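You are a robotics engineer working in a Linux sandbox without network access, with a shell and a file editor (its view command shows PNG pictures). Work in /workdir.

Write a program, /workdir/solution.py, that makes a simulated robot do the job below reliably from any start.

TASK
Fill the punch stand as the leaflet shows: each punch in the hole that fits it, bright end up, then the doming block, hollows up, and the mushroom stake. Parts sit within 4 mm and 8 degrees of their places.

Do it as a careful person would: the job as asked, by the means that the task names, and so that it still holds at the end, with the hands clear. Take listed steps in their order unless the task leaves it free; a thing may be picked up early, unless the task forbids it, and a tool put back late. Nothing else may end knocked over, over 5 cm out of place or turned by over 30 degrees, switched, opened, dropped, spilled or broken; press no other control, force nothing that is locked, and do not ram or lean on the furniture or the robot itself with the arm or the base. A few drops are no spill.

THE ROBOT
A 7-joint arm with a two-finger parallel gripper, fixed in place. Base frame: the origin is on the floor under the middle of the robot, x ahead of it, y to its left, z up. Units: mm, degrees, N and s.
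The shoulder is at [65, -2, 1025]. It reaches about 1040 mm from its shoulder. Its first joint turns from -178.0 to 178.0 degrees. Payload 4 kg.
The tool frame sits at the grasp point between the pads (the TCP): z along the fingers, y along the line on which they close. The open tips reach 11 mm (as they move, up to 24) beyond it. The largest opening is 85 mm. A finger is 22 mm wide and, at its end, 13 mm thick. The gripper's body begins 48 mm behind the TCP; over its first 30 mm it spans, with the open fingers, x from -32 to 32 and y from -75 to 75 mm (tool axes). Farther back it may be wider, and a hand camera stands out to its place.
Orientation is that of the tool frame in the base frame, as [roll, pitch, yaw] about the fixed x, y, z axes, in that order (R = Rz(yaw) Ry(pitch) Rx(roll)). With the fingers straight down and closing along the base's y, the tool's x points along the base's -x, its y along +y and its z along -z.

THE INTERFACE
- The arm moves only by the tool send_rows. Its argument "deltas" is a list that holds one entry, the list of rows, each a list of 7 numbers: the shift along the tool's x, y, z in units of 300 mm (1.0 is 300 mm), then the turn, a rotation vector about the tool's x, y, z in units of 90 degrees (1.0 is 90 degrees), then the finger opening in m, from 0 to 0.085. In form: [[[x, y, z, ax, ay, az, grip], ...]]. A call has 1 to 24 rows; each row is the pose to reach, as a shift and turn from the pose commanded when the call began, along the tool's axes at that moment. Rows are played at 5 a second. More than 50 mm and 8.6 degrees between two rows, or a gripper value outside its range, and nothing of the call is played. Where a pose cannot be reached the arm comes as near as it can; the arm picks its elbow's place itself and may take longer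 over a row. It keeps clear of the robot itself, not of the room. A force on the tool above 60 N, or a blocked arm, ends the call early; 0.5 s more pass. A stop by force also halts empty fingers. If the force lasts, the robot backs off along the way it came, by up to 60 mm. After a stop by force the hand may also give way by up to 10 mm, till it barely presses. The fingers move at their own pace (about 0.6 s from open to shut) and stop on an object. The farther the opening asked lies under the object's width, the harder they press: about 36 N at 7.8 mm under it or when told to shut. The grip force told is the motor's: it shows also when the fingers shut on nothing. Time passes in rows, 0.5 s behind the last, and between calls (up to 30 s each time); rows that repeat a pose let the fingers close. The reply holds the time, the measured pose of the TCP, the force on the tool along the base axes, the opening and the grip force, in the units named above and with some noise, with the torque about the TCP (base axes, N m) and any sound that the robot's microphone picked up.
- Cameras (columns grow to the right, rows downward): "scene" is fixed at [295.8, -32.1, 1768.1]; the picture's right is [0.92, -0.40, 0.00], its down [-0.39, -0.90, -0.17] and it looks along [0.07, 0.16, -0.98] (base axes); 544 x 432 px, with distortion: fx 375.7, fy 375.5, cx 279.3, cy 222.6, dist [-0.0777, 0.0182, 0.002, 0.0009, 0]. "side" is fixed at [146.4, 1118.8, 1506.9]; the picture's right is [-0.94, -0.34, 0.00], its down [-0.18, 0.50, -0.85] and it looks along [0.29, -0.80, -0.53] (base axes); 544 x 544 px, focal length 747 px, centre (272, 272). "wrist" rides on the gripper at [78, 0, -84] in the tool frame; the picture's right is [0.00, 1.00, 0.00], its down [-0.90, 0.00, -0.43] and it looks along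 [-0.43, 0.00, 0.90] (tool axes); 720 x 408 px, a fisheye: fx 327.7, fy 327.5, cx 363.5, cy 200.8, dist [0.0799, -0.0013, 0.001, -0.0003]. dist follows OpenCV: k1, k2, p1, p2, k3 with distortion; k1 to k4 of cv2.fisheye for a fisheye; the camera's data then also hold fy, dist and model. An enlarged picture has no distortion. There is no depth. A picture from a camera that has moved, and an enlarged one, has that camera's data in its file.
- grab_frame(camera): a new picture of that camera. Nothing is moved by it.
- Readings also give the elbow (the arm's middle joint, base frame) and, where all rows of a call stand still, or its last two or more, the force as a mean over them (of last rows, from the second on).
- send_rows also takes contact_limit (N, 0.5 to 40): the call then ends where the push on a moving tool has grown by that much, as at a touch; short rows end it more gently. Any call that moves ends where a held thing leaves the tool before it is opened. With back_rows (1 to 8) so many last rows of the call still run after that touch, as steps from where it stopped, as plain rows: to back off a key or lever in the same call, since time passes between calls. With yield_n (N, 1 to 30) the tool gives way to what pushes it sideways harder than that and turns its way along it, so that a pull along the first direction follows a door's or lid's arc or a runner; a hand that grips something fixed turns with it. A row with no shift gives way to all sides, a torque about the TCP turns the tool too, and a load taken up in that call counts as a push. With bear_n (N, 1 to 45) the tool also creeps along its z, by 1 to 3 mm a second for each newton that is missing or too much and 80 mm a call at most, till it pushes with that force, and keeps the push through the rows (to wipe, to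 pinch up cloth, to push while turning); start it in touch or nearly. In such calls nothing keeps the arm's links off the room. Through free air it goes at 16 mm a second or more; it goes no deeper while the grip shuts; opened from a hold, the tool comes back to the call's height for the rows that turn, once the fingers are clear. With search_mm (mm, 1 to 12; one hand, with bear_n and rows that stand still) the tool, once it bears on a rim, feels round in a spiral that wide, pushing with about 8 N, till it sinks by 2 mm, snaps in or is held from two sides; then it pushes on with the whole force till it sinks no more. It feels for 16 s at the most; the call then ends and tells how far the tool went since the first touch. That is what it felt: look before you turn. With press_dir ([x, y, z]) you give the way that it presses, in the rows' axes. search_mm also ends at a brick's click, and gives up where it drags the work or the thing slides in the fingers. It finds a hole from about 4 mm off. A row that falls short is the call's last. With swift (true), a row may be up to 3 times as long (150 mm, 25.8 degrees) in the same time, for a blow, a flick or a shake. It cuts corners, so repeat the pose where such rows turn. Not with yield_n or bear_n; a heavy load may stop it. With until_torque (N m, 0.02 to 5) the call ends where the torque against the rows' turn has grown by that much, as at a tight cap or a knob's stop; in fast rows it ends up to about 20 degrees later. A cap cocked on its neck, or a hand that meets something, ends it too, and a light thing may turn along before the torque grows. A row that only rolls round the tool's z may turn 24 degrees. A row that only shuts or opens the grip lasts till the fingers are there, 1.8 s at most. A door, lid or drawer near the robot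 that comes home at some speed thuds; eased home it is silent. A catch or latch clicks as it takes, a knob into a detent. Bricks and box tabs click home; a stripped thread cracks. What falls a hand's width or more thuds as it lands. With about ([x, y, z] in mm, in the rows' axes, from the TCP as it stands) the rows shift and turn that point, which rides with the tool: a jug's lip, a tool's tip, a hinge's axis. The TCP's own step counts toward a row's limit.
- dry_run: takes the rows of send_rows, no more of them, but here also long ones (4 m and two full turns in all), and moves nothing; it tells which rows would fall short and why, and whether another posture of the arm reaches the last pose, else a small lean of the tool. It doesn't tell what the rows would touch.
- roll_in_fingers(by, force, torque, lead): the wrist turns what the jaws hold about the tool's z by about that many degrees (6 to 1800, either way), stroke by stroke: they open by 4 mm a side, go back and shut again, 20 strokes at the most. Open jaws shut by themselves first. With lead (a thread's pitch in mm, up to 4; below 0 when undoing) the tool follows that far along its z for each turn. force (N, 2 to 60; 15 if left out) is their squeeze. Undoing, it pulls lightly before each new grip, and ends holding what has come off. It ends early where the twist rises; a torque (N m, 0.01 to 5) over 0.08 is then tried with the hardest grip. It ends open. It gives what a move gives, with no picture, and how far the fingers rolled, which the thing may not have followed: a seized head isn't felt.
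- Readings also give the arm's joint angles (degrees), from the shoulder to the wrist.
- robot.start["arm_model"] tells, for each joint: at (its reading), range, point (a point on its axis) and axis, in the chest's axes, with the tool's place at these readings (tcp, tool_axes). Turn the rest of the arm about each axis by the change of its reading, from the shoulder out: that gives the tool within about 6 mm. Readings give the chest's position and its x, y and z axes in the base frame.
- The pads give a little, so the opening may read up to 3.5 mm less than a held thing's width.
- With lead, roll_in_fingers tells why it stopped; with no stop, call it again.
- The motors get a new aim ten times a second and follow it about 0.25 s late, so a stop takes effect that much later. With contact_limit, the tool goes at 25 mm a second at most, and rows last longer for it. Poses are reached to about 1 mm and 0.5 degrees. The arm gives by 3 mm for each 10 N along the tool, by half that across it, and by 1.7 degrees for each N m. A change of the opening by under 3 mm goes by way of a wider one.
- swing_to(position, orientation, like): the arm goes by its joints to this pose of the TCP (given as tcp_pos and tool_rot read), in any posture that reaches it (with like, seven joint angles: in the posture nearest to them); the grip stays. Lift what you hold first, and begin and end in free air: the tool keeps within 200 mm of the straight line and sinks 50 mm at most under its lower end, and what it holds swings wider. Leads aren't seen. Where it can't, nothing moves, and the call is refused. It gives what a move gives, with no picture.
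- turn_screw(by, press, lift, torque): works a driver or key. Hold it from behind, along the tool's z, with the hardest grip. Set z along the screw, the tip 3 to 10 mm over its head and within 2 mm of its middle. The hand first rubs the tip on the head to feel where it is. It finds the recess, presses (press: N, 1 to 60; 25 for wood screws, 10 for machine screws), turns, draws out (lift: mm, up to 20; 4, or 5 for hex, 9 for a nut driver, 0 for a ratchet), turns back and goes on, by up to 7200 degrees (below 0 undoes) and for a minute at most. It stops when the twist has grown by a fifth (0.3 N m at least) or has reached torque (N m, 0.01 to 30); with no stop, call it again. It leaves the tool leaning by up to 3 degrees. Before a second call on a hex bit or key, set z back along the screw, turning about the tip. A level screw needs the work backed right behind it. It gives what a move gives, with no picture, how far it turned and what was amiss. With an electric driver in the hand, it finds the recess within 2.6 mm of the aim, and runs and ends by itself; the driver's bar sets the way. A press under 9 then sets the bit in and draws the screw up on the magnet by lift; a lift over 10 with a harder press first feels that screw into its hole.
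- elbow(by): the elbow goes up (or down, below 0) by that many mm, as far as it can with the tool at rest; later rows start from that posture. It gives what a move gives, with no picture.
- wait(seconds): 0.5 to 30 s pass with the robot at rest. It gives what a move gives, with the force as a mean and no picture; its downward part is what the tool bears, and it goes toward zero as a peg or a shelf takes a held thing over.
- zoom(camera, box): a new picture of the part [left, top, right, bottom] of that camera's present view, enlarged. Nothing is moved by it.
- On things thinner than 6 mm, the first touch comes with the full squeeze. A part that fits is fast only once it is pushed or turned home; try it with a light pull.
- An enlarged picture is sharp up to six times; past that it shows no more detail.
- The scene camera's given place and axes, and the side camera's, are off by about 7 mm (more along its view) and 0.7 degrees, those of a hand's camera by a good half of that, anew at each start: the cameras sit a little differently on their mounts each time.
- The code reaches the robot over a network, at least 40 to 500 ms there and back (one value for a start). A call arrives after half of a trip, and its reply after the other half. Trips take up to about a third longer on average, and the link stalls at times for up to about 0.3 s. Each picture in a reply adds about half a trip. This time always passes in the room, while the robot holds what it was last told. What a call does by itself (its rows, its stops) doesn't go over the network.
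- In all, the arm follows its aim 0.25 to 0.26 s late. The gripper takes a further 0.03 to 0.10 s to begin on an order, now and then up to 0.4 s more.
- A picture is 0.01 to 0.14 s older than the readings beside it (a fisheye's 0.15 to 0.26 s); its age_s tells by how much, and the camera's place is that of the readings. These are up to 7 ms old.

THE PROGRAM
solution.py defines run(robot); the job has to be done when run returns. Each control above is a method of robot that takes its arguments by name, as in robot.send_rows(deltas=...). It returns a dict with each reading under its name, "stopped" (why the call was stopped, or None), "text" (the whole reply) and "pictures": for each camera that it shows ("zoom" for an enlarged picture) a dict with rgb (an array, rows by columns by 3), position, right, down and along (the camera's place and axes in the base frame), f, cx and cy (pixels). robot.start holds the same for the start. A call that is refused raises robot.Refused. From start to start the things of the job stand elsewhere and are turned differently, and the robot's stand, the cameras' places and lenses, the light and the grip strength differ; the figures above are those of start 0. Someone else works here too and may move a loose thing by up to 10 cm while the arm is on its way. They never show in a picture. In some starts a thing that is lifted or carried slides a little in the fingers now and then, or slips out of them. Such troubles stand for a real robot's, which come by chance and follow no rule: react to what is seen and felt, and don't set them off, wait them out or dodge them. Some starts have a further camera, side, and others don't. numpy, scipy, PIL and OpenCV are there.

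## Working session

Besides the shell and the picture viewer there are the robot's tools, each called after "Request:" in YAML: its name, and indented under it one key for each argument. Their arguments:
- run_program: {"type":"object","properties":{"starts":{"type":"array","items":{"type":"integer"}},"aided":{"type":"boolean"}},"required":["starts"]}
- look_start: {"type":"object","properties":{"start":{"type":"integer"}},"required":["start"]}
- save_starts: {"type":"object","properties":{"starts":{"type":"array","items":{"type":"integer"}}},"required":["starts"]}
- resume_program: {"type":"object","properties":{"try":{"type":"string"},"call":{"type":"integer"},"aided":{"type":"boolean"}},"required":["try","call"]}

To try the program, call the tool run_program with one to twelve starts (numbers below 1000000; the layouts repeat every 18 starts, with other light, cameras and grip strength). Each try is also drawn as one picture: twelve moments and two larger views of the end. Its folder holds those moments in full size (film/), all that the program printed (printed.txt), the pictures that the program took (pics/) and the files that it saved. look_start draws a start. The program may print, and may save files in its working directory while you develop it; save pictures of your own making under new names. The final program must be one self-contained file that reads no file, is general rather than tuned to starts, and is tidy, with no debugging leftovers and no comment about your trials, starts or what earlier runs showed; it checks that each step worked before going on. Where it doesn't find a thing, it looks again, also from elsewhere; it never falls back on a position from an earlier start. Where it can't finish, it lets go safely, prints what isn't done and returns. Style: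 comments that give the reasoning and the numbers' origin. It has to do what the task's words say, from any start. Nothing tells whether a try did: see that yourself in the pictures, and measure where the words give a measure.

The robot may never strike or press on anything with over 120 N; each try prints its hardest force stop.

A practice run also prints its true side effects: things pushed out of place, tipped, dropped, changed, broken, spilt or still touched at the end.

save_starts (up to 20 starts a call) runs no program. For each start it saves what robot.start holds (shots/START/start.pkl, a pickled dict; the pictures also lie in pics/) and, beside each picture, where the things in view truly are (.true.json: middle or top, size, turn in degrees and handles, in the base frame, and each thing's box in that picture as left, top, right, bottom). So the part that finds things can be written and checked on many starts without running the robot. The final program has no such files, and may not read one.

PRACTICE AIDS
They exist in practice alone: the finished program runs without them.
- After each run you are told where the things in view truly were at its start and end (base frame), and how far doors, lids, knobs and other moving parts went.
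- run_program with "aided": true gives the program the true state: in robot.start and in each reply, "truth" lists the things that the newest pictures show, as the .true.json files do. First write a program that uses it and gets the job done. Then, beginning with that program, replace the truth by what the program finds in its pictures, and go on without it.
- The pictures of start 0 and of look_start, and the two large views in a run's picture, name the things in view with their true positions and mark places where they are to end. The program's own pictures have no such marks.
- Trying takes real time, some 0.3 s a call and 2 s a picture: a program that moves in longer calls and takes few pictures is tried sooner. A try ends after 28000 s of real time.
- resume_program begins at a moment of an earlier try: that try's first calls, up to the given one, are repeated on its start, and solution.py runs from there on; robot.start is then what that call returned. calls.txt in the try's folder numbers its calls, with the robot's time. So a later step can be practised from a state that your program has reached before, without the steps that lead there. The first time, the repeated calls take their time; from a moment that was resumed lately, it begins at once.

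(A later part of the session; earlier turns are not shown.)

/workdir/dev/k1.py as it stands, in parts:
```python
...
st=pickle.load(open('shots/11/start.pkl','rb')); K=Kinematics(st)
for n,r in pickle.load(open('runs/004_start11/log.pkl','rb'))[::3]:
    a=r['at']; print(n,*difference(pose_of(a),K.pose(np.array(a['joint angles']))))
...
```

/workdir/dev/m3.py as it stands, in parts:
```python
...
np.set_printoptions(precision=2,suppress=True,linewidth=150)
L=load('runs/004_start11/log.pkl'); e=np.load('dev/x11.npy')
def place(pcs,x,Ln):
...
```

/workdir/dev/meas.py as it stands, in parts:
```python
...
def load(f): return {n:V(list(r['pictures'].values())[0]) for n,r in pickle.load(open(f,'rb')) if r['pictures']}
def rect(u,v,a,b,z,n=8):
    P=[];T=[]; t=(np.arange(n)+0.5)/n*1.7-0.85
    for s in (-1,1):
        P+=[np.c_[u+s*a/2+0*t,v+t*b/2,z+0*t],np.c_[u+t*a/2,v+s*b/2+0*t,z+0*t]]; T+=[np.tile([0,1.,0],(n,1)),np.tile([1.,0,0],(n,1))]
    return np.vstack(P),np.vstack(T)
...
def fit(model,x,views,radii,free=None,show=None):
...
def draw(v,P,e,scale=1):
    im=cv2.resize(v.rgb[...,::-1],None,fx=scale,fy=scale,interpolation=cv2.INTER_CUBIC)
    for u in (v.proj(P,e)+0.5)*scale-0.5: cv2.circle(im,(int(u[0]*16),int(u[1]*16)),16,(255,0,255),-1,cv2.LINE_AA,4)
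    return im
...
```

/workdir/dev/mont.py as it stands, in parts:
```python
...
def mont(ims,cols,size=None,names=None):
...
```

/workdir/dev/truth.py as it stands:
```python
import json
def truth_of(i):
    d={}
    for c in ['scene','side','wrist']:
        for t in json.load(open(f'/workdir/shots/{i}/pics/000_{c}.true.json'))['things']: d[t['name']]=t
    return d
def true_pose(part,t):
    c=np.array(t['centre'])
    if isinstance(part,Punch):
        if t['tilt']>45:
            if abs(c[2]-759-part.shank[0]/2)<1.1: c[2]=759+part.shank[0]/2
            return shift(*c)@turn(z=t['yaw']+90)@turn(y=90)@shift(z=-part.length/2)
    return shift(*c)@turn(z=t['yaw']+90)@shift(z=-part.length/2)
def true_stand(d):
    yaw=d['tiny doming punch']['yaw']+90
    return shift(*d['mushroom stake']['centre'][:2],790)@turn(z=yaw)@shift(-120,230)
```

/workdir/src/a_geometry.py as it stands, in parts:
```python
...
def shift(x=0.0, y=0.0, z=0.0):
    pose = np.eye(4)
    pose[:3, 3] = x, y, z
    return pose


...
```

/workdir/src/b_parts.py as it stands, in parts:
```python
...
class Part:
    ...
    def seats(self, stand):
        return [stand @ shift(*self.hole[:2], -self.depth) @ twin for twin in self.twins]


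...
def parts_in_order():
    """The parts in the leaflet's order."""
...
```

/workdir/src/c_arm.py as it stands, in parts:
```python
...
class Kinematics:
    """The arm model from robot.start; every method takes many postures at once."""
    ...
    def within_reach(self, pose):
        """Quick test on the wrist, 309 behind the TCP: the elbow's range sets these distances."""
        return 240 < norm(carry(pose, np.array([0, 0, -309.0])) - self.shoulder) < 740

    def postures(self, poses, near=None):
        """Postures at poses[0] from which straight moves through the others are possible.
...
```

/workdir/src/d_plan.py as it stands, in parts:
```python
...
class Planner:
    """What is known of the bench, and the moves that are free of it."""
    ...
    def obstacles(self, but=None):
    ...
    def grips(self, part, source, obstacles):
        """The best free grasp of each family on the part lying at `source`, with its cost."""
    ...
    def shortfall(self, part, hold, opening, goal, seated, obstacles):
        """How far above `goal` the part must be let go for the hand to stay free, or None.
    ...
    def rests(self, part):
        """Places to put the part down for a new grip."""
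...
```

```bash
cd /workdir; cat > dev/k3.py <<'EOF'
import pickle,time,sys
for f in 'a_geometry b_parts c_arm d_plan'.split(): exec(open(f'src/{f}.py').read())
exec(open('dev/truth.py').read())
np.set_printoptions(precision=0,suppress=True,linewidth=170)
i=int(sys.argv[1]); k=int(sys.argv[2])
st=pickle.load(open(f'shots/{i}/start.pkl','rb')); K=Kinematics(st); d=truth_of(i)
parts=parts_in_order(); P=Planner(K,parts); P.stand=true_stand(d); P.board=P.stand@shift(25,0,-45)
for p in parts:
    p.pose=true_pose(p,d[p.name]); p.home=None if isinstance(p,Block) else p.pose
for p in parts[:k]: p.pose=p.seats(P.stand)[0]
p=parts[k]; ob=P.obstacles(but=p); now=np.array(st['joint angles'])
for src in [p.pose]+list(P.rests(p))[:4]:
    print('src',src[:3,3],src[:3,2],src[:3,0])
    for c,g in sorted(P.grips(p,src,ob),key=lambda x:x[1].family):
        pick=src@g.pose; n=len(K.postures([pick@shift(z=-60),pick,shift(z=29)@pick])[0]); o=[]
        for goal in p.seats(P.stand):
            pl=goal@g.pose
            if not K.within_reach(pl): continue
            sh=P.shortfall(p,g.pose,g.width+GAP,goal,True,ob)
            o.append((sh,None if sh is None else len(K.postures([shift(z=44)@pl,shift(z=sh)@pl,shift(z=sh)@pl@shift(z=-60)])[0])))
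        print('  ',g.family,round(c,1),n,[(None if a is None else int(a),b) for a,b in o][:8])
EOF
python3 dev/k3.py 0 7;python3 dev/k3.py 8 0; python3 dev/k3.py 4 2
```

```text
src [407. 333. 764.] [1. 0. 0.] [ 0.  0. -1.]
   (0, 33, False) 1.3 0 [(None, None)]
   (0, 33, True) 1.9 0 [(None, None)]
   (0, 40, False) 1.0 0 [(None, None)]
   (0, 40, True) 1.8 0 [(None, None)]
   (0, 47, False) 1.1 0 [(None, None)]
   (0, 47, True) 1.9 0 [(None, None)]
   (0, 54, False) 1.1 21 [(None, None)]
   (0, 54, True) 1.9 17 [(None, None)]
   (0, 59, False) 1.1 25 [(None, None)]
   (0, 59, True) 1.9 22 [(None, None)]
   (0, 64, False) 1.1 21 [(None, None)]
   (0, 64, True) 1.9 23 [(None, None)]
   (0, 90, False) 2.4 28 [(None, None)]
   (0, 90, True) 3.2 33 [(None, None)]
src [407. 333. 764.] [1. 0. 0.] [ 0.  0. -1.]
   (0, 33, False) 1.3 0 [(None, None)]
   (0, 33, True) 1.9 0 [(None, None)]
   (0, 40, False) 1.0 0 [(None, None)]
   (0, 40, True) 1.8 0 [(None, None)]
   (0, 47, False) 1.1 0 [(None, None)]
   (0, 47, True) 1.9 0 [(None, None)]
   (0, 54, False) 1.1 21 [(None, None)]
   (0, 54, True) 1.9 17 [(None, None)]
   (0, 59, False) 1.1 25 [(None, None)]
   (0, 59, True) 1.9 22 [(None, None)]
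   (0, 64, False) 1.1 21 [(None, None)]
   (0, 64, True) 1.9 23 [(None, None)]
   (0, 90, False) 2.4 28 [(None, None)]
   (0, 90, True) 3.2 33 [(None, None)]
src [407. 333. 770.] [1. 0. 0.] [ 0.  1. -0.]
   (270, 33, False) 0.5 0 [(None, None), (None, None)]
   (270, 33, True) 1.3 0 [(None, None), (None, None)]
   (270, 40, False) 0.2 0 [(None, None), (None, None)]
   (270, 40, True) 1.1 0 [(None, None), (None, None)]
   (270, 47, False) 0.2 0 [(None, None), (None, None)]
   (270, 47, True) 1.1 0 [(None, None), (None, None)]
   (270, 54, False) 0.2 18 [(None, None), (None, None)]
   (270, 54, True) 1.1 17 [(None, None), (None, None)]
   (270, 59, False) 0.5 25 [(None, None), (None, None)]
   (270, 59, True) 1.3 22 [(None, None), (None, None)]
   (270, 64, False) 0.5 22 [(None, None), (6, 20)]
   (270, 64, True) 1.3 22 [(None, None), (6, 24)]
   (270, 90, False) 1.5 28 [(None, None), (None, None)]
   (270, 90, True) 2.3 33 [(None, None), (None, None)]
src [484. 333. 764.] [-1.  0.  0.] [-0.  0. -1.]
   (0, 28, True) 2.4 7 [(8, 4), (None, None)]
   (0, 33, False) 1.6 11 [(None, None)]
   (0, 33, True) 2.4 8 [(None, None)]
   (0, 40, False) 1.6 13 [(None, None)]
   (0, 40, True) 2.4 11 [(None, None)]
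   (0, 47, False) 1.6 18 [(None, None)]
   (0, 47, True) 2.4 12 [(None, None)]
   (0, 54, False) 1.6 23 [(None, None)]
   (0, 54, True) 2.4 20 [(None, None)]
   (0, 59, False) 1.6 28 [(None, None)]
   (0, 59, True) 2.4 22 [(None, None)]
   (0, 64, False) 1.6 28 [(None, None)]
   (0, 64, True) 2.4 30 [(None, None)]
src [484. 333. 770.] [-1.  0.  0.] [-0. -1. -0.]
   (270, 28, False) 0.4 8 [(None, None), (None, None)]
   (270, 28, True) 1.2 6 [(None, None), (None, None)]
   (270, 33, False) 0.5 11 [(None, None), (None, None)]
   (270, 33, True) 1.3 7 [(None, None), (None, None)]
   (270, 40, False) 0.5 13 [(None, None), (None, None)]
   (270, 40, True) 1.3 11 [(None, None), (None, None)]
   (270, 47, False) 0.5 18 [(None, None), (None, None)]
   (270, 47, True) 1.3 12 [(None, None), (None, None)]
   (270, 54, False) 0.6 24 [(None, None), (None, None)]
   (270, 54, True) 1.4 20 [(None, None), (None, None)]
   (270, 59, False) 0.8 27 [(None, None), (None, None)]
   (270, 59, True) 1.6 22 [(None, None), (None, None)]
   (270, 64, False) 0.8 29 [(None, None), (None, None)]
   (270, 64, True) 1.6 29 [(None, None), (None, None)]
   (270, 90, False) 1.5 33 [(None, None), (None, None)]
   (270, 90, True) 2.3 28 [(None, None), (None, None)]
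src [561. 284. 764.] [1. 0. 0.] [ 0.  0. -1.]
src [561. 284. 764.] [1. 0. 0.] [ 0.  0. -1.]
src [638. 284. 764.] [-1.  0.  0.] [-0.  0. -1.]
   (0, 28, True) 1.9 21 [(10, 33), (10, 35), (10, 32), (10, 31), (10, 31), (10, 31), (10, 32), (10, 0)]
   (0, 33, False) 1.2 27 [(10, 33), (10, 36), (10, 35), (10, 33), (10, 33), (10, 32), (10, 25), (10, 28)]
   (0, 33, True) 1.9 22 [(10, 34), (10, 37), (10, 33), (10, 32), (10, 32), (10, 30), (10, 28), (10, 29)]
   (0, 40, False) 0.8 33 [(10, 34), (10, 35), (10, 36), (10, 33), (10, 30), (10, 29), (10, 0), (10, 25)]
   (0, 40, True) 1.6 30 [(10, 33), (10, 34), (10, 35), (10, 32), (10, 31), (10, 28), (10, 0), (10, 24)]
   (0, 47, False) 0.8 33 [(10, 31), (10, 33), (10, 32), (10, 34), (10, 29), (10, 29), (10, 0), (10, 0)]
   (0, 47, True) 1.6 32 [(10, 35), (10, 32), (10, 34), (10, 31), (10, 30), (10, 26), (10, 0), (10, 0)]
   (0, 54, False) 0.9 35 [(6, 30), (6, 31), (6, 32), (6, 30), (6, 27), (6, 22), (6, 0), (6, 24)]
   (0, 54, True) 1.7 30 [(8, 29), (8, 29), (8, 29), (8, 31), (8, 29), (8, 25), (6, 0), (6, 28)]
   (0, 59, False) 0.9 36 [(6, 26), (6, 29), (6, 29), (6, 30), (6, 25), (6, 21), (6, 0), (6, 24)]
   (0, 59, True) 1.7 29 [(None, None), (None, None), (None, None), (None, None), (None, None), (None, None), (6, 0), (6, 28)]
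   (0, 64, False) 0.9 34 [(6, 21), (6, 25), (6, 28), (6, 28), (6, 24), (6, 20), (6, 24), (6, 29)]
   (0, 64, True) 1.7 29 [(None, None), (None, None), (None, None), (None, None), (None, None), (None, None), (8, 26), (6, 31)]
   (0, 90, False) 2.4 28 [(None, None), (None, None), (None, None), (None, None), (None, None), (None, None), (None, None), (None, None)]
   (0, 90, True) 3.2 24 [(None, None), (None, None), (None, None), (None, None), (None, None), (None, None), (None, None), (None, None)]
src [311. 628. 767.] [1. 0. 0.] [ 0.  0. -1.]
   (0, 90, False) 1.2 31 [(None, None), (None, None), (None, None), (None, None), (None, None), (None, None), (None, None), (None, None)]
   (0, 90, True) 2.0 32 [(None, None), (None, None), (None, None), (None, None), (None, None), (None, None), (None, None), (None, None)]
src [311. 628. 767.] [1. 0. 0.] [ 0.  0. -1.]
   (0, 90, False) 1.2 31 [(None, None), (None, None), (None, None), (None, None), (None, None), (None, None), (None, None), (None, None)]
   (0, 90, True) 2.0 32 [(None, None), (None, None), (None, None), (None, None), (None, None), (None, None), (None, None), (None, None)]
src [388. 628. 767.] [-1.  0.  0.] [-0.  0. -1.]
   (0, 28, True) 1.3 8 [(6, 24), (6, 16), (6, 38), (6, 25), (6, 32), (6, 31), (6, 32), (6, 31)]
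   (0, 33, False) 0.5 12 [(6, 18), (6, 26), (6, 18), (6, 30), (6, 33), (6, 33), (6, 33), (6, 30)]
   (0, 33, True) 1.3 8 [(6, 22), (6, 30), (6, 18), (6, 34), (6, 34), (6, 31), (6, 31), (6, 29)]
   (0, 40, False) 0.5 13 [(6, 13), (6, 0), (6, 0), (6, 1), (6, 34), (6, 33), (6, 31), (6, 30)]
   (0, 40, True) 1.3 10 [(6, 16), (6, 0), (6, 0), (6, 4), (6, 29), (6, 32), (6, 29), (6, 29)]
   (0, 47, False) 0.5 17 [(6, 10), (6, 0), (6, 0), (6, 29), (6, 32), (6, 28), (6, 26), (6, 20)]
   (0, 47, True) 1.3 12 [(6, 13), (6, 0), (6, 0), (6, 30), (6, 32), (6, 28), (6, 25), (6, 20)]
   (0, 54, False) 0.5 19 [(6, 7), (6, 23), (6, 28), (6, 27), (6, 23), (6, 11), (6, 0), (None, None)]
   (0, 54, True) 1.3 17 [(8, 9), (6, 21), (6, 30), (None, None), (6, 21), (6, 10), (6, 0), (None, None)]
   (0, 59, False) 0.5 24 [(6, 7), (6, 20), (6, 27), (6, 25), (6, 19), (6, 1), (None, None), (None, None)]
   (0, 59, True) 1.3 15 [(None, None), (6, 18), (6, 26), (None, None), (6, 21), (6, 1), (None, None), (None, None)]
   (0, 64, False) 0.5 22 [(6, 5), (6, 16), (6, 21), (6, 23), (6, 16), (None, None), (None, None), (None, None)]
   (0, 64, True) 1.3 19 [(None, None), (10, 14), (None, None), (None, None), (6, 20), (None, None), (None, None), (None, None)]
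   (0, 90, False) 2.0 32 [(None, None), (None, None), (None, None), (None, None), (None, None), (None, None), (None, None), (None, None)]
   (0, 90, True) 2.8 31 [(None, None), (None, None), (None, None), (None, None), (None, None), (None, None), (None, None), (None, None)]
```

```bash
cd /workdir; cat > dev/m5.py <<'EOF'
import sys; sys.path.insert(0,'dev')
from meas import *; from mont import mont
np.set_printoptions(precision=2,suppress=True,linewidth=150)
L=load('runs/004_start11/log.pkl'); e=np.load('dev/x11.npy')
Rs=Rot.from_euler('z',e[9],degrees=True).as_matrix()
def line(a,b,n):
    P=np.linspace(a,b,n); T=np.tile((np.array(b,float)-a)/np.linalg.norm(np.subtract(b,a)),(n,1)); return P,T
def model(x,v):
    u,d,w,z,v0,v1=x[6:12]; ps=[]
    for s in (1,-1):
        for k in (-1,1):
            for j in (-1,1):
                for a,b in ((v0+1,v0+10),(197,214),(248,268),(292,312),(339,v1-1)): ps.append(line([u+k*d+j*w/2,s*a,z],[u+k*d+j*w/2,s*b,z],5))
            for vv in (v0,v1): ps.append(line([u+k*d-3,s*vv,z],[u+k*d+3,s*vv,z],4))
    return np.vstack([p[0] for p in ps])@Rs.T+e[6:9],np.vstack([p[1] for p in ps])@Rs.T
vs=[L[n] for n in L if n[0] in 'LR']
x=fit(model,np.r_[e[:6],-30,18.5,8,-28,162,347],vs,[10,6,4,3],free=range(6,12)); print(x[6:])
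ims=[draw(v,model(x,v)[0],x) for v in (L['Lb0'],L['La1'],L['Rb2'],L['Ra0'])]
def model2(x,v):
    P,T=rect(x[6],x[7],x[8],x[9],x[10],150); return P@Rs.T+e[6:9],T@Rs.T
vs=[L[n] for n in L if n[0] in 'LRSM']
x=fit(model2,np.r_[e[:6],25,0,358,728,-45],vs,[8,6,4,3],free=range(6,11)); print(x[6:])
ims+=[draw(v,model2(x,v)[0],x) for v in (L['S0'],L['Rb3'],L['M2'],L['S3'])]
cv2.imwrite('v/a.png',mont(ims,4,450))
EOF
python3 dev/m5.py
```

```text
median [0.78, 1.6, 0.38, 0.8, 0.77, 0.29, 1.13, 0.71, 0.69, 0.75, 1.25, 0.39, 1.42, 0.48]
[-30.05  18.33   7.81 -27.09 160.75 349.17]
median [0.14, 0.73, 0.05, 0.54, 0.07, 0.72, 0.04, 0.56, 1.19, 0.16, 0.25, nan, nan, 0.61, nan, nan, nan, nan, 0.51, 0.13, 0.14, nan, 1.4, nan, 1.25, 1.47, 0.22]
[ 24.65  -0.04 357.73 728.1  -44.75]
numpy/_core/fromnumeric.py:3860: RuntimeWarning: Mean of empty slice.
  return _methods._mean(a, axis=axis, dtype=dtype,
numpy/_core/_methods.py:144: RuntimeWarning: invalid value encountered in scalar divide
  ret = ret.dtype.type(ret / rcount)
```

View /workdir/v/a.png

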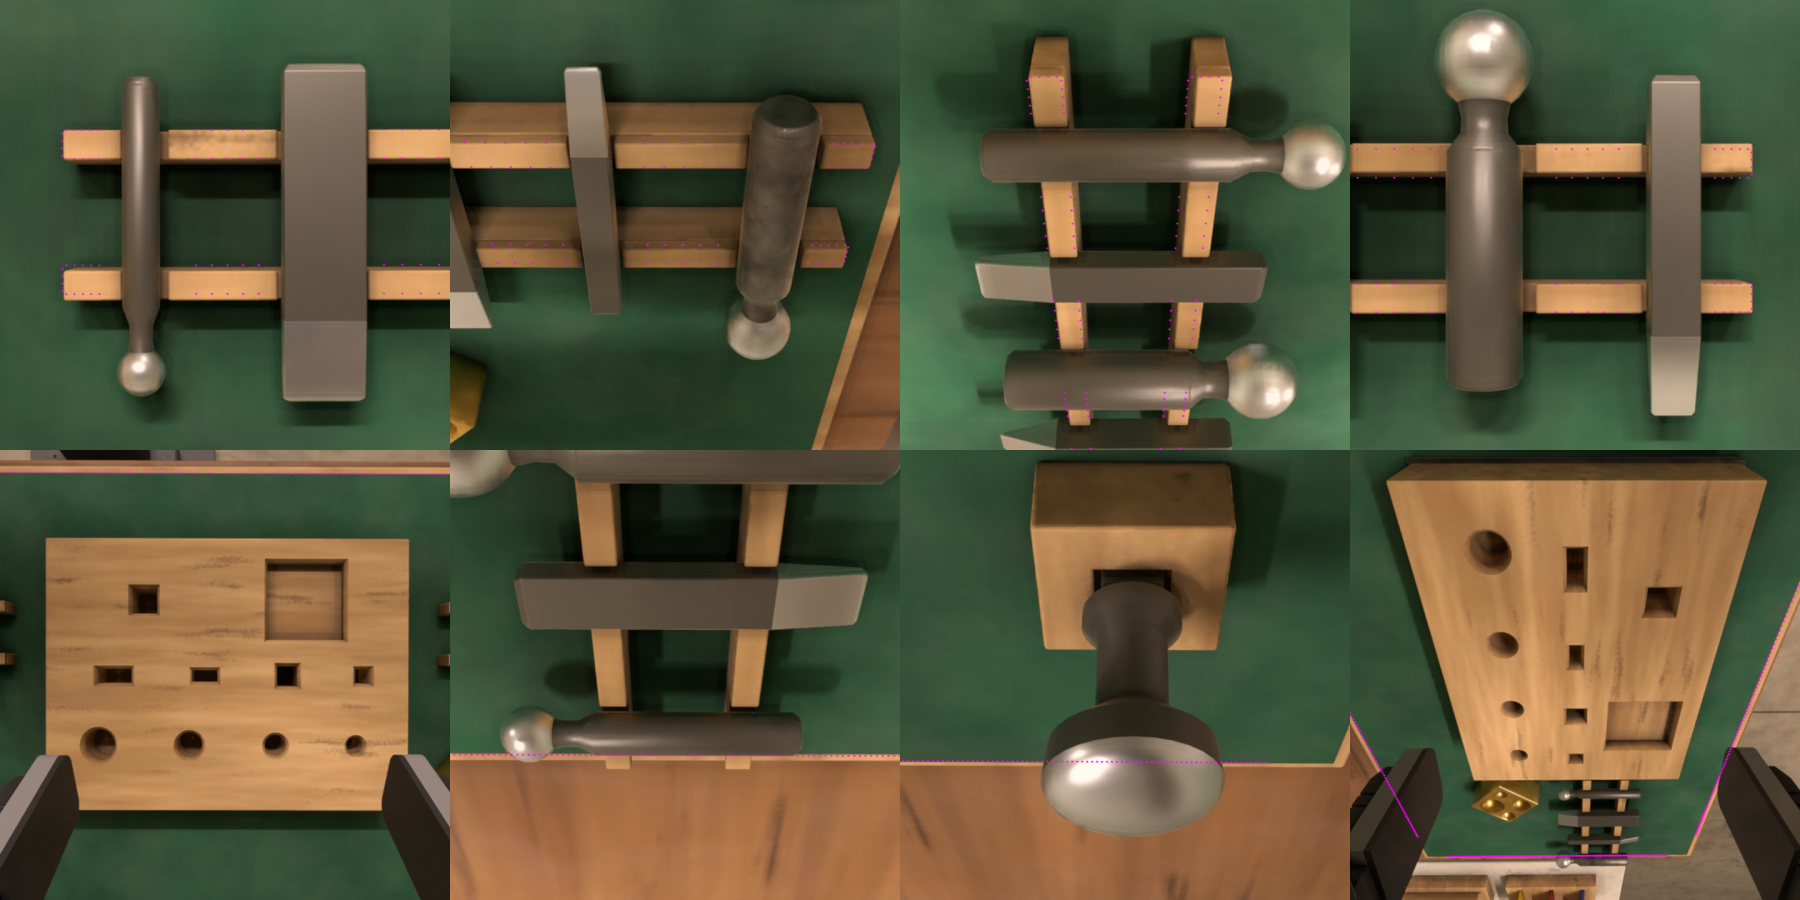

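```bash
cd /workdir; ls -la . src dev runs | head -80; cat src/a_geometry.py
```

```text
.:
total 44
drwxr-xr-x  9 agent agent 4096 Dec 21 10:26 .
drwxr-xr-x 22 root  root  4096 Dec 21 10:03 ..
drwxr-xr-x  2 agent agent 4096 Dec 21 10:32 dev
drwxr-xr-x  2 agent agent 4096 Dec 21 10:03 pics
drwxr-xr-x  5 agent agent 4096 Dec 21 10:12 runs
drwxr-xr-x 20 agent agent 4096 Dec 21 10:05 shots
-rw-r--r--  1 agent agent 4247 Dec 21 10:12 solution.py
drwxr-xr-x  2 agent agent 4096 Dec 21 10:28 src
drwxr-xr-x  3 agent agent 4096 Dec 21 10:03 start0
drwxr-xr-x  2 agent agent 4096 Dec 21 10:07 v

dev:
total 64
drwxr-xr-x 2 agent agent 4096 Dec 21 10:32 .
drwxr-xr-x 9 agent agent 4096 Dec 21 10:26 ..
-rw-r--r-- 1 agent agent 3117 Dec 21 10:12 base.py
-rw-r--r-- 1 agent agent  632 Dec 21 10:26 k1.py
-rw-r--r-- 1 agent agent 1130 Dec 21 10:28 k2.py
-rw-r--r-- 1 agent agent 1289 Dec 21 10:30 k3.py
-rw-r--r-- 1 agent agent 1248 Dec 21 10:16 m1.py
-rw-r--r-- 1 agent agent  332 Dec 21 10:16 m2.py
-rw-r--r-- 1 agent agent 2684 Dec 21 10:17 m3.py
-rw-r--r-- 1 agent agent 1612 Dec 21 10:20 m4.py
-rw-r--r-- 1 agent agent 1360 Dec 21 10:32 m5.py
-rw-r--r-- 1 agent agent 5290 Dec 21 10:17 meas.py
-rw-r--r-- 1 agent agent  830 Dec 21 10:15 mont.py
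-rw-r--r-- 1 agent agent  671 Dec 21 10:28 truth.py
-rw-r--r-- 1 agent agent  512 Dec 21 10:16 x11.npy

runs:
total 20
drwxr-xr-x 5 agent agent 4096 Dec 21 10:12 .
drwxr-xr-x 9 agent agent 4096 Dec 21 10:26 ..
drwxr-xr-x 4 agent agent 4096 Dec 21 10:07 002_start11
drwxr-xr-x 4 agent agent 4096 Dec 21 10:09 003_start11
drwxr-xr-x 4 agent agent 4096 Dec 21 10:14 004_start11

src:
total 48
drwxr-xr-x 2 agent agent  4096 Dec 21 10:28 .
drwxr-xr-x 9 agent agent  4096 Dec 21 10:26 ..
-rw-r--r-- 1 agent agent  4649 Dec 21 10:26 a_geometry.py
-rw-r--r-- 1 agent agent  8580 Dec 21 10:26 b_parts.py
-rw-r--r-- 1 agent agent  5387 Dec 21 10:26 c_arm.py
-rw-r--r-- 1 agent agent 11728 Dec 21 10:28 d_plan.py
"""Fill the punch stand as its leaflet shows.

The scene camera gives a first idea of where the work board lies.  All else is
seen with the wrist camera, whose mounting error is first fitted on the stand.
Each part is then found, gripped, measured in the fingers, lowered into its
hole by touch and looked at again.  Punches lie flat but must end upright, so
they are gripped on a slant; where the arm cannot reach both ends of that move,
the punch is first laid back on its rack the other way round.

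Units are mm, degrees and N.  A pose is a 4 x 4 matrix.  Sizes of the stand, the
parts and the hand were measured in enlarged camera pictures.
"""
from collections import namedtuple

import cv2
import numpy as np
from numpy.linalg import inv, norm
from scipy.ndimage import gaussian_filter1d
from scipy.optimize import least_squares
from scipy.spatial.transform import Rotation


class Setback(Exception):
    """A step did not work out; the part in question is taken up afresh."""


# ---------------------------------------------------------------- geometry

def shift(x=0.0, y=0.0, z=0.0):
    pose = np.eye(4)
    pose[:3, 3] = x, y, z
    return pose


def turn(x=0.0, y=0.0, z=0.0):
    """The turn by this rotation vector."""
    pose = np.eye(4)
    pose[:3, :3] = Rotation.from_rotvec([x, y, z], degrees=True).as_matrix()
    return pose


def carry(pose, points):
    """Points given in the pose's frame, in the frame that the pose is given in."""
    return points @ pose[:3, :3].T + pose[:3, 3]


def difference(start, end):
    """Shift and rotation vector from one pose to another, in the first one's axes."""
    step = inv(start) @ end
    return step[:3, 3], Rotation.from_matrix(step[:3, :3]).as_rotvec(degrees=True)


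def heading(vector):
    return np.degrees(np.arctan2(vector[1], vector[0]))


def ring(radius, z, count=32):
    angle = np.arange(count) * 2 * np.pi / count
    return np.c_[radius * np.cos(angle), radius * np.sin(angle), np.full(count, z)]


def oblong(x0, x1, y0, y1, z):
    return np.array([[x0, y0, z], [x1, y0, z], [x1, y1, z], [x0, y1, z]], float)


def centred(length, width, z):
    return oblong(-length / 2, length / 2, -width / 2, width / 2, z)


def dome(radius, height, z, lowest=0):
    """Rings on an ellipsoid about z, from the latitude `lowest` up to its pole."""
    return np.vstack([ring(radius * np.cos(a), z + height * np.sin(a))
                      for a in np.radians(np.arange(lowest, 90, 10))])


def skin(bottom, top, step):
    """Points about `step` apart on the surface of the solid between two oblongs."""
    sides = (bottom[1] - bottom[0], bottom[3] - bottom[0], top[0] - bottom[0])
    a, b, c = np.meshgrid(*[np.linspace(0, 1, int(np.ceil(norm(s) / step)) + 1) for s in sides])
    outside = (a % 1 == 0) | (b % 1 == 0) | (c % 1 == 0)
    a, b, c = (v[outside][:, None] for v in (a, b, c))
    low, high = (q[0] + a * (q[1] - q[0]) + b * (q[3] - q[0]) for q in (bottom, top))
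    return low + c * (high - low)


# ---------------------------------------------------------------- the hand

FULL_OPENING = 85.0
PAD_HALF_WIDTH = 11.0
# The wrist camera in the tool frame; its axes are right, down and along.
CAMERA = shift(77.0, 0.0, -84.2) @ turn(y=-25.45) @ turn(z=90)


def fingertip(opening):
    """How far the tips reach past the TCP: 11 open, 24 shut, on links 57.5 long."""
    return np.sqrt(57.5 ** 2 - (opening / 2 - 5.7) ** 2) - 33


def finger_solids(opening):
    """Pad, knuckle and the two links of both fingers, each as two oblongs."""
    y, z = opening / 2, fingertip(opening)
    one = [(oblong(-11, 11, y, y + 13, z - 38), oblong(-11, 11, y, y + 13, z)),
           (oblong(-14, 14, y + 3, y + 32, z - 46), oblong(-14, 14, y + 3, y + 16, z - 31)),
           (oblong(-20, 20, 6, 20, -78), oblong(-20, 20, y, y + 14, z - 40)),
           (oblong(-14, 14, 48, 72, -94), oblong(-14, 14, y + 16, y + 32, z - 46))]
    return [(a * [1, side, 1], b * [1, side, 1]) for a, b in one for side in (1, -1)]


def hand_points(opening):
    """Surface points of the hand; dense on the pads, which work in narrow places."""
    fingers = [skin(a, b, 3 if i < 2 else 7) for i, (a, b) in enumerate(finger_solids(opening))]
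    palm = skin(centred(64, 76, -95), centred(60, 60, -58), 12)
    socket = skin(oblong(-56, -36, -17, 17, -120), oblong(-56, -36, -17, 17, -77), 9)
    camera = carry(CAMERA, skin(centred(24, 24, -26), centred(24, 24, 0), 8))
    module = skin(oblong(36, 72, -46, 46, -160), oblong(36, 72, -46, 46, -132), 14)
    wrist = [ring(42, z, 16) for z in range(-260, -89, 17)]
    return np.vstack(fingers + [palm, socket, camera, module] + wrist)
```

```bash
cd /workdir; cat src/b_parts.py; cat src/c_arm.py
```

```text
# ---------------------------------------------------------------- the things

# The stand's frame: middle of its top, x toward the row of round holes, z up.
STAND_SIZE = (180.0, 240.0, 45.0)
BOARD_SIZE = (370.0, 740.0, 15.0)
BOARD_TOP = 745.0       # first guess of its height; the wrist camera measures it
CHAMFER = 4.6           # a hole's rim is this much wider than the part that fits it
RAILS = (20.0, 57.0)    # a racked punch rests on rails this far from its butt
RACK_HEIGHT = 14.0      # of a notch over the board; the rails stand 3 higher

Grasp = namedtuple('Grasp', 'pose width cost family')


class Part:
    """A loose part.  Its frame: middle of the end that goes down, z up once seated.

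    solids   convex point sets that make up its shape
    marks    lines on its surface, as (points, outward normal), that tell its ends apart
    hole     place and rim size in the stand's top; depth is how far it goes in
    twins    turns about z that leave it looking the same
    lying    turns that set it down in each of the ways it can come to rest
    """
    colour = 'steel'
    is_round = False
    marks = ()

    def __init__(self, name, hole, depth):
        self.name, self.hole, self.depth = name, hole, depth
        self.length = max(s[:, 2].max() for s in self.solids)
        self.boxes = [(s.min(0), s.max(0)) for s in self.solids]
        self.points = np.vstack([skin(oblong(a[0], b[0], a[1], b[1], a[2]),
                                      oblong(a[0], b[0], a[1], b[1], b[2]), 6) for a, b in self.boxes])
        self.pose = None    # where it was last seen
        self.home = None    # where it was first seen, if that was in its rack or holder

    def middle(self, pose):
        return carry(pose, np.array([0, 0, self.length / 2]))

    def seats(self, stand):
        return [stand @ shift(*self.hole[:2], -self.depth) @ twin for twin in self.twins]


def slanted(angle, flipped):
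    """The tool closing along y, its fingers `angle` off -z; flipped puts the camera on the far side."""
    return turn(y=180 - angle) @ turn(z=0 if flipped else 180)


class Punch(Part):
    def list_grasps(self, widths):
        """Grips across the shank, with the hand leaning toward the bright end.

        `foot` is how near the fingers come to the butt, `past` how far their tips
        pass the axis.  Both should be large, but the rails and the board limit them.
        """
        grasps = []
        for roll, width in widths.items():
            for angle in (28, 33, 40, 47, 54, 59, 64, 90):
                sin, cos = np.sin(np.radians(angle)), np.cos(np.radians(angle))
                for flipped in (False, True):
                    for foot in (24, 27, 30, 33):
                        for past in (9, 6, 2.5) if angle == 90 else (10, 8, 6):
                            tip = shift(past - PAD_HALF_WIDTH * cos, 0, foot + PAD_HALF_WIDTH * sin)
                            pose = turn(z=roll) @ tip @ slanted(angle, flipped) @ shift(z=-fingertip(width))
                            # Unflipped, the camera looks along the punch into the hole.
                            cost = (33 - foot) / 12 + (10 - past) / 5 + 0.8 * flipped
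                            grasps.append(Grasp(pose, width, cost, (roll, angle, flipped)))
        return grasps


class DomingPunch(Punch):
    is_round = True
    twins = [turn(z=a) for a in range(0, 360, 20)]
    lying = [turn(y=90)]

    def __init__(self, name, length, shank, ball, hole_y, depth):
        r, neck, centre = shank / 2, 0.31 * shank, length - ball / 2
        self.solids = [np.vstack([ring(r - 1.6, 0), ring(r, 1.6), ring(r, 60.5), ring(neck, 66)]),
                       np.vstack([ring(neck, 66), ring(neck, centre)]),
                       dome(ball / 2, ball / 2, centre, -85)]
        self.shank = (shank, shank)
        self.grasps = self.list_grasps({0: shank, 180: shank})
        super().__init__(name, (47.2, hole_y, shank + CHAMFER), depth)


class FlatPunch(Punch):
    twins = [turn(), turn(z=180)]

    def __init__(self, name, length, shank, edge, hole_y, depth):
        thick, wide = self.shank = shank
        shoulder = length - 22      # the bright, ground end is 22 long
        self.solids = [np.vstack([centred(thick - 3, wide - 3, 0), centred(thick, wide, 1.5),
                                  centred(thick, wide, shoulder), centred(*edge, length)])]
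        corners = centred(thick, wide, shoulder)
        self.marks = [(np.linspace(corners[i], corners[(i + 1) % 4], 10)[1:-1], np.array(normal))
                      for i, normal in enumerate(([0, -1, 0], [1, 0, 0], [0, 1, 0], [-1, 0, 0]))]
        self.lying = [turn(y=90), turn(y=90) @ turn(z=90)]
        self.grasps = self.list_grasps({0: wide, 180: wide, 90: thick, 270: thick})
        super().__init__(name, (0.0, hole_y, thick + CHAMFER, wide + CHAMFER), depth)


class Block(Part):
    colour = 'brass'
    twins = [turn()]    # the leaflet has the largest hollow at the front left
    lying = [turn(), turn(y=180)] + [turn(y=90) @ turn(z=a) for a in range(0, 360, 90)]

    def __init__(self, name, depth):
        self.solids = [np.vstack([centred(49.5, 49.5, 0), centred(49.5, 49.5, 25.5)])]
        hollows = ((-9, 9, 12.6), (12.3, -12.3, 10), (-14.3, -14.3, 8), (14.2, 14.2, 6.1))
        self.marks = [(ring(r, 26, int(3 * r)) + [x, y, 0], np.array([0, 0, 1])) for x, y, r in hollows]
        self.grasps = [Grasp(shift(z=13) @ turn(z=roll) @ slanted(angle, flipped) @ shift(z=past - fingertip(50)),
                             50, (angle > 0) + (6 - past) / 6, (roll, angle, flipped))
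                       for roll in range(0, 360, 90) for angle in range(0, 181, 45)
                       for flipped in (False, True) for past in (6, 2, -2, -5)]
        super().__init__(name, (-50.0, 52.2, 55.2, 55.2), depth)


class Stake(Part):
    twins = [turn(z=a) for a in range(0, 360, 90)]
    # On its side it rests on the rim of its head and the end of its tang.
    lying = [turn()] + [turn(y=79) @ turn(z=a) for a in (0, 30, 60)]

    def __init__(self, name, depth):
        self.solids = [np.vstack([centred(13, 13, 0), centred(16, 16, 1.5), centred(16, 16, 26)]),
                       np.vstack([ring(13, 26), ring(13, 31), ring(9, 36)]),
                       np.vstack([ring(9, 36), ring(9, 63)]),
                       np.vstack([ring(9, 63), ring(21, 68), dome(21, 7.5, 77)])]
        self.grasps = [Grasp(turn(z=roll) @ shift(z=72) @ slanted(angle, flipped) @ shift(z=10 - fingertip(42)),
                             42, (angle > 0) + abs((roll + 45) % 90 - 45) / 45, (roll, angle, flipped))
                       for roll in range(0, 360, 15) for angle in (0, 30, 45, 80) for flipped in (False, True)]
        super().__init__(name, (-50.0, -55.8, 20.6, 20.6), depth)


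def parts_in_order():
    """The parts in the leaflet's order."""
    return [DomingPunch('tiny doming punch', 85, 10, 13, 85.45, 30),
            DomingPunch('small doming punch', 88, 13, 17, 32.1, 30),
            DomingPunch('medium doming punch', 92, 16, 21, -25.2, 30),
            DomingPunch('big doming punch', 98, 20, 26, -85.5, 30),
            FlatPunch('narrow liner', 85, (9, 9), (0.6, 8.1), 90.45, 30),
            FlatPunch('wide liner', 90, (13, 13), (0.6, 11.7), 39.9, 30),
            FlatPunch('slim planisher', 85, (7, 16), (2.4, 16), -14.7, 30),
            FlatPunch('broad planisher', 90, (9, 22), (3.5, 22), -75.7, 30),
            Block('doming block', 10),
            Stake('mushroom stake', 26)]


class Obstacles:
    """Boxes, each given as (pose, low corner, high corner)."""

    def __init__(self, boxes):
        self.frames = np.array([inv(pose @ shift(*np.add(a, b) / 2)) for pose, a, b in boxes])
        self.halves = np.array([np.subtract(b, a) / 2 for _, a, b in boxes])

    def distance(self, points, far=40.0):
        """The least distance of the points from any box, up to `far`; below 0 inside one."""
        middle = (points.min(0) + points.max(0)) / 2
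        offset = np.abs(self.frames[:, :3, :3] @ middle + self.frames[:, :3, 3]) - self.halves
        spread = np.abs(self.frames[:, :3, :3]) @ (points.max(0) - middle)
        least = far
        for i in np.flatnonzero((offset - spread).max(1) < far):
            out = np.abs(carry(self.frames[i], points)) - self.halves[i]
            worst = np.maximum(np.maximum(out[:, 0], out[:, 1]), out[:, 2])
            near = worst < least
            if near.any():
                least = min(least, (norm(np.maximum(out[near], 0), axis=1) + np.minimum(worst[near], 0)).min())
        return least


# ---------------------------------------------------------------- the arm

def pose_of(reading):
    pose = shift(*reading['tcp_pos'])
    pose[:3, :3] = Rotation.from_euler('xyz', reading['tool_rot'], degrees=True).as_matrix()
    return pose


class Kinematics:
    """The arm model from robot.start; every method takes many postures at once."""
    LEVER = 300.0   # mm that count like one radian: the length from the wrist to the TCP

    def __init__(self, start):
        model = start['arm_model']
        chest = np.array(start['chest axes'], float)
        self.at = np.array(model['at'], float)
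        self.low, self.high = np.array(model['range'], float).T
        self.axes = np.array(model['axis'], float) @ chest
        self.axes /= norm(self.axes, axis=1)[:, None]
        self.points = np.array(model['point'], float) @ chest + start['chest position']
        self.tool = pose_of(start)
        self.shoulder = self.points[1]
        self.cross = np.array([np.cross(np.eye(3), axis) for axis in self.axes])
        # Starting points for the solver: elbow up, the wrist any way.
        self.seeds = np.random.default_rng(0).uniform([-50, 10, -80, 30, -170, -100, -170],
                                                      [50, 70, 80, 130, 170, 100, 170], (40, 7))

    def forward(self, postures):
        """Tool poses, and each joint's place and axis."""
        angles = np.radians(postures - self.at)[:, :, None, None]
        turns = np.eye(3) + np.sin(angles) * self.cross + (1 - np.cos(angles)) * (self.cross @ self.cross)
        rotation, offset = np.tile(np.eye(3), (len(postures), 1, 1)), np.zeros((len(postures), 3))
        places, axes = [], []
        for i, point in enumerate(self.points):
            places.append(rotation @ point + offset)
            axes.append(rotation @ self.axes[i])
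            rotation = rotation @ turns[:, i]
            offset = places[-1] - rotation @ point
        poses = np.tile(np.eye(4), (len(postures), 1, 1))
        poses[:, :3, :3], poses[:, :3, 3] = rotation, offset
        return poses @ self.tool, np.stack(places, 1), np.stack(axes, 1)

    def pose(self, posture):
        return self.forward(posture[None])[0][0]

    def solve(self, postures, goals, place_only=False, rounds=25):
        """Damped least squares toward the goal poses: the postures, and how far each still is off."""
        postures = np.array(postures, float)
        size = 3 if place_only else 6
        for _ in range(rounds):
            poses, places, axes = self.forward(postures)
            twist = Rotation.from_matrix(goals[..., :3, :3] @ poses[:, :3, :3].transpose(0, 2, 1)).as_rotvec()
            error = np.c_[goals[..., :3, 3] - poses[:, :3, 3], self.LEVER * twist][:, :size]
            if np.abs(error).max() < 0.05:
                break
            jacobian = np.concatenate([np.cross(axes, poses[:, None, :3, 3] - places), self.LEVER * axes], 2)
            jacobian = jacobian[:, :, :size]
            square = jacobian.transpose(0, 2, 1) @ jacobian + 15.0 ** 2 * np.eye(size)
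            step = np.degrees(jacobian @ np.linalg.solve(square, error[:, :, None]))[:, :, 0]
            postures += step / np.maximum(1, np.abs(step).max(1, keepdims=True) / 30)
            if place_only:
                postures = np.clip(postures, self.low + 4, self.high - 4)
        return postures, norm(error, axis=1)

    def strain(self, postures):
        """A cost for being near a joint's limit, a straight elbow or wrist, or an odd posture."""
        margin = np.minimum(postures - self.low, self.high - postures)
        elbow = self.forward(postures)[1][:, 3] - self.shoulder
        cost = (np.maximum(0, 1 - margin / 20) ** 2).sum(1) * 4 + (postures[:, 2] / 90) ** 2
        cost += 3 * np.maximum(0, 1 - np.abs(postures[:, 5]) / 20) ** 2
        cost += 3 * np.maximum(0, 1 - postures[:, 3] / 35) ** 2
        # The elbow stays high, and ahead of the camera mast on the robot's stand.
        allowed = (margin.min(1) > 4) & (postures[:, 3] > 12) & (elbow[:, 2] > 60) & (elbow[:, 0] > -30)
        return np.where(allowed, cost, np.inf)

    def within_reach(self, pose):
        """Quick test on the wrist, 309 behind the TCP: the elbow's range sets these distances."""
        return 240 < norm(carry(pose, np.array([0, 0, -309.0])) - self.shoulder) < 740

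    def postures(self, poses, near=None):
        """Postures at poses[0] from which straight moves through the others are possible.

        Gives the postures at the first and at the last pose, and their strains.
        """
        if not all(self.within_reach(pose) for pose in poses):
            return np.empty((0, 7)), np.empty((0, 7)), np.empty(0)
        seeds = self.seeds + [heading(carry(poses[0], np.array([0, 0, -309.0])) - self.shoulder), 0, 0, 0, 0, 0, 0]
        first, off = self.solve(seeds if near is None else np.vstack([seeds, near]), poses[0])
        first = (first + 180) % 360 - 180
        strain = np.where(off < 1, self.strain(first), np.inf)
        last = first
        for pose in poses[1:]:
            before = last
            last, off = self.solve(before, pose, rounds=10)
            smooth = (off < 1) & (np.abs(last - before).max(1) < 30)
            strain = np.maximum(strain, np.where(smooth, self.strain(last), np.inf))
        good = np.isfinite(strain)
        return first[good], last[good], strain[good]
```

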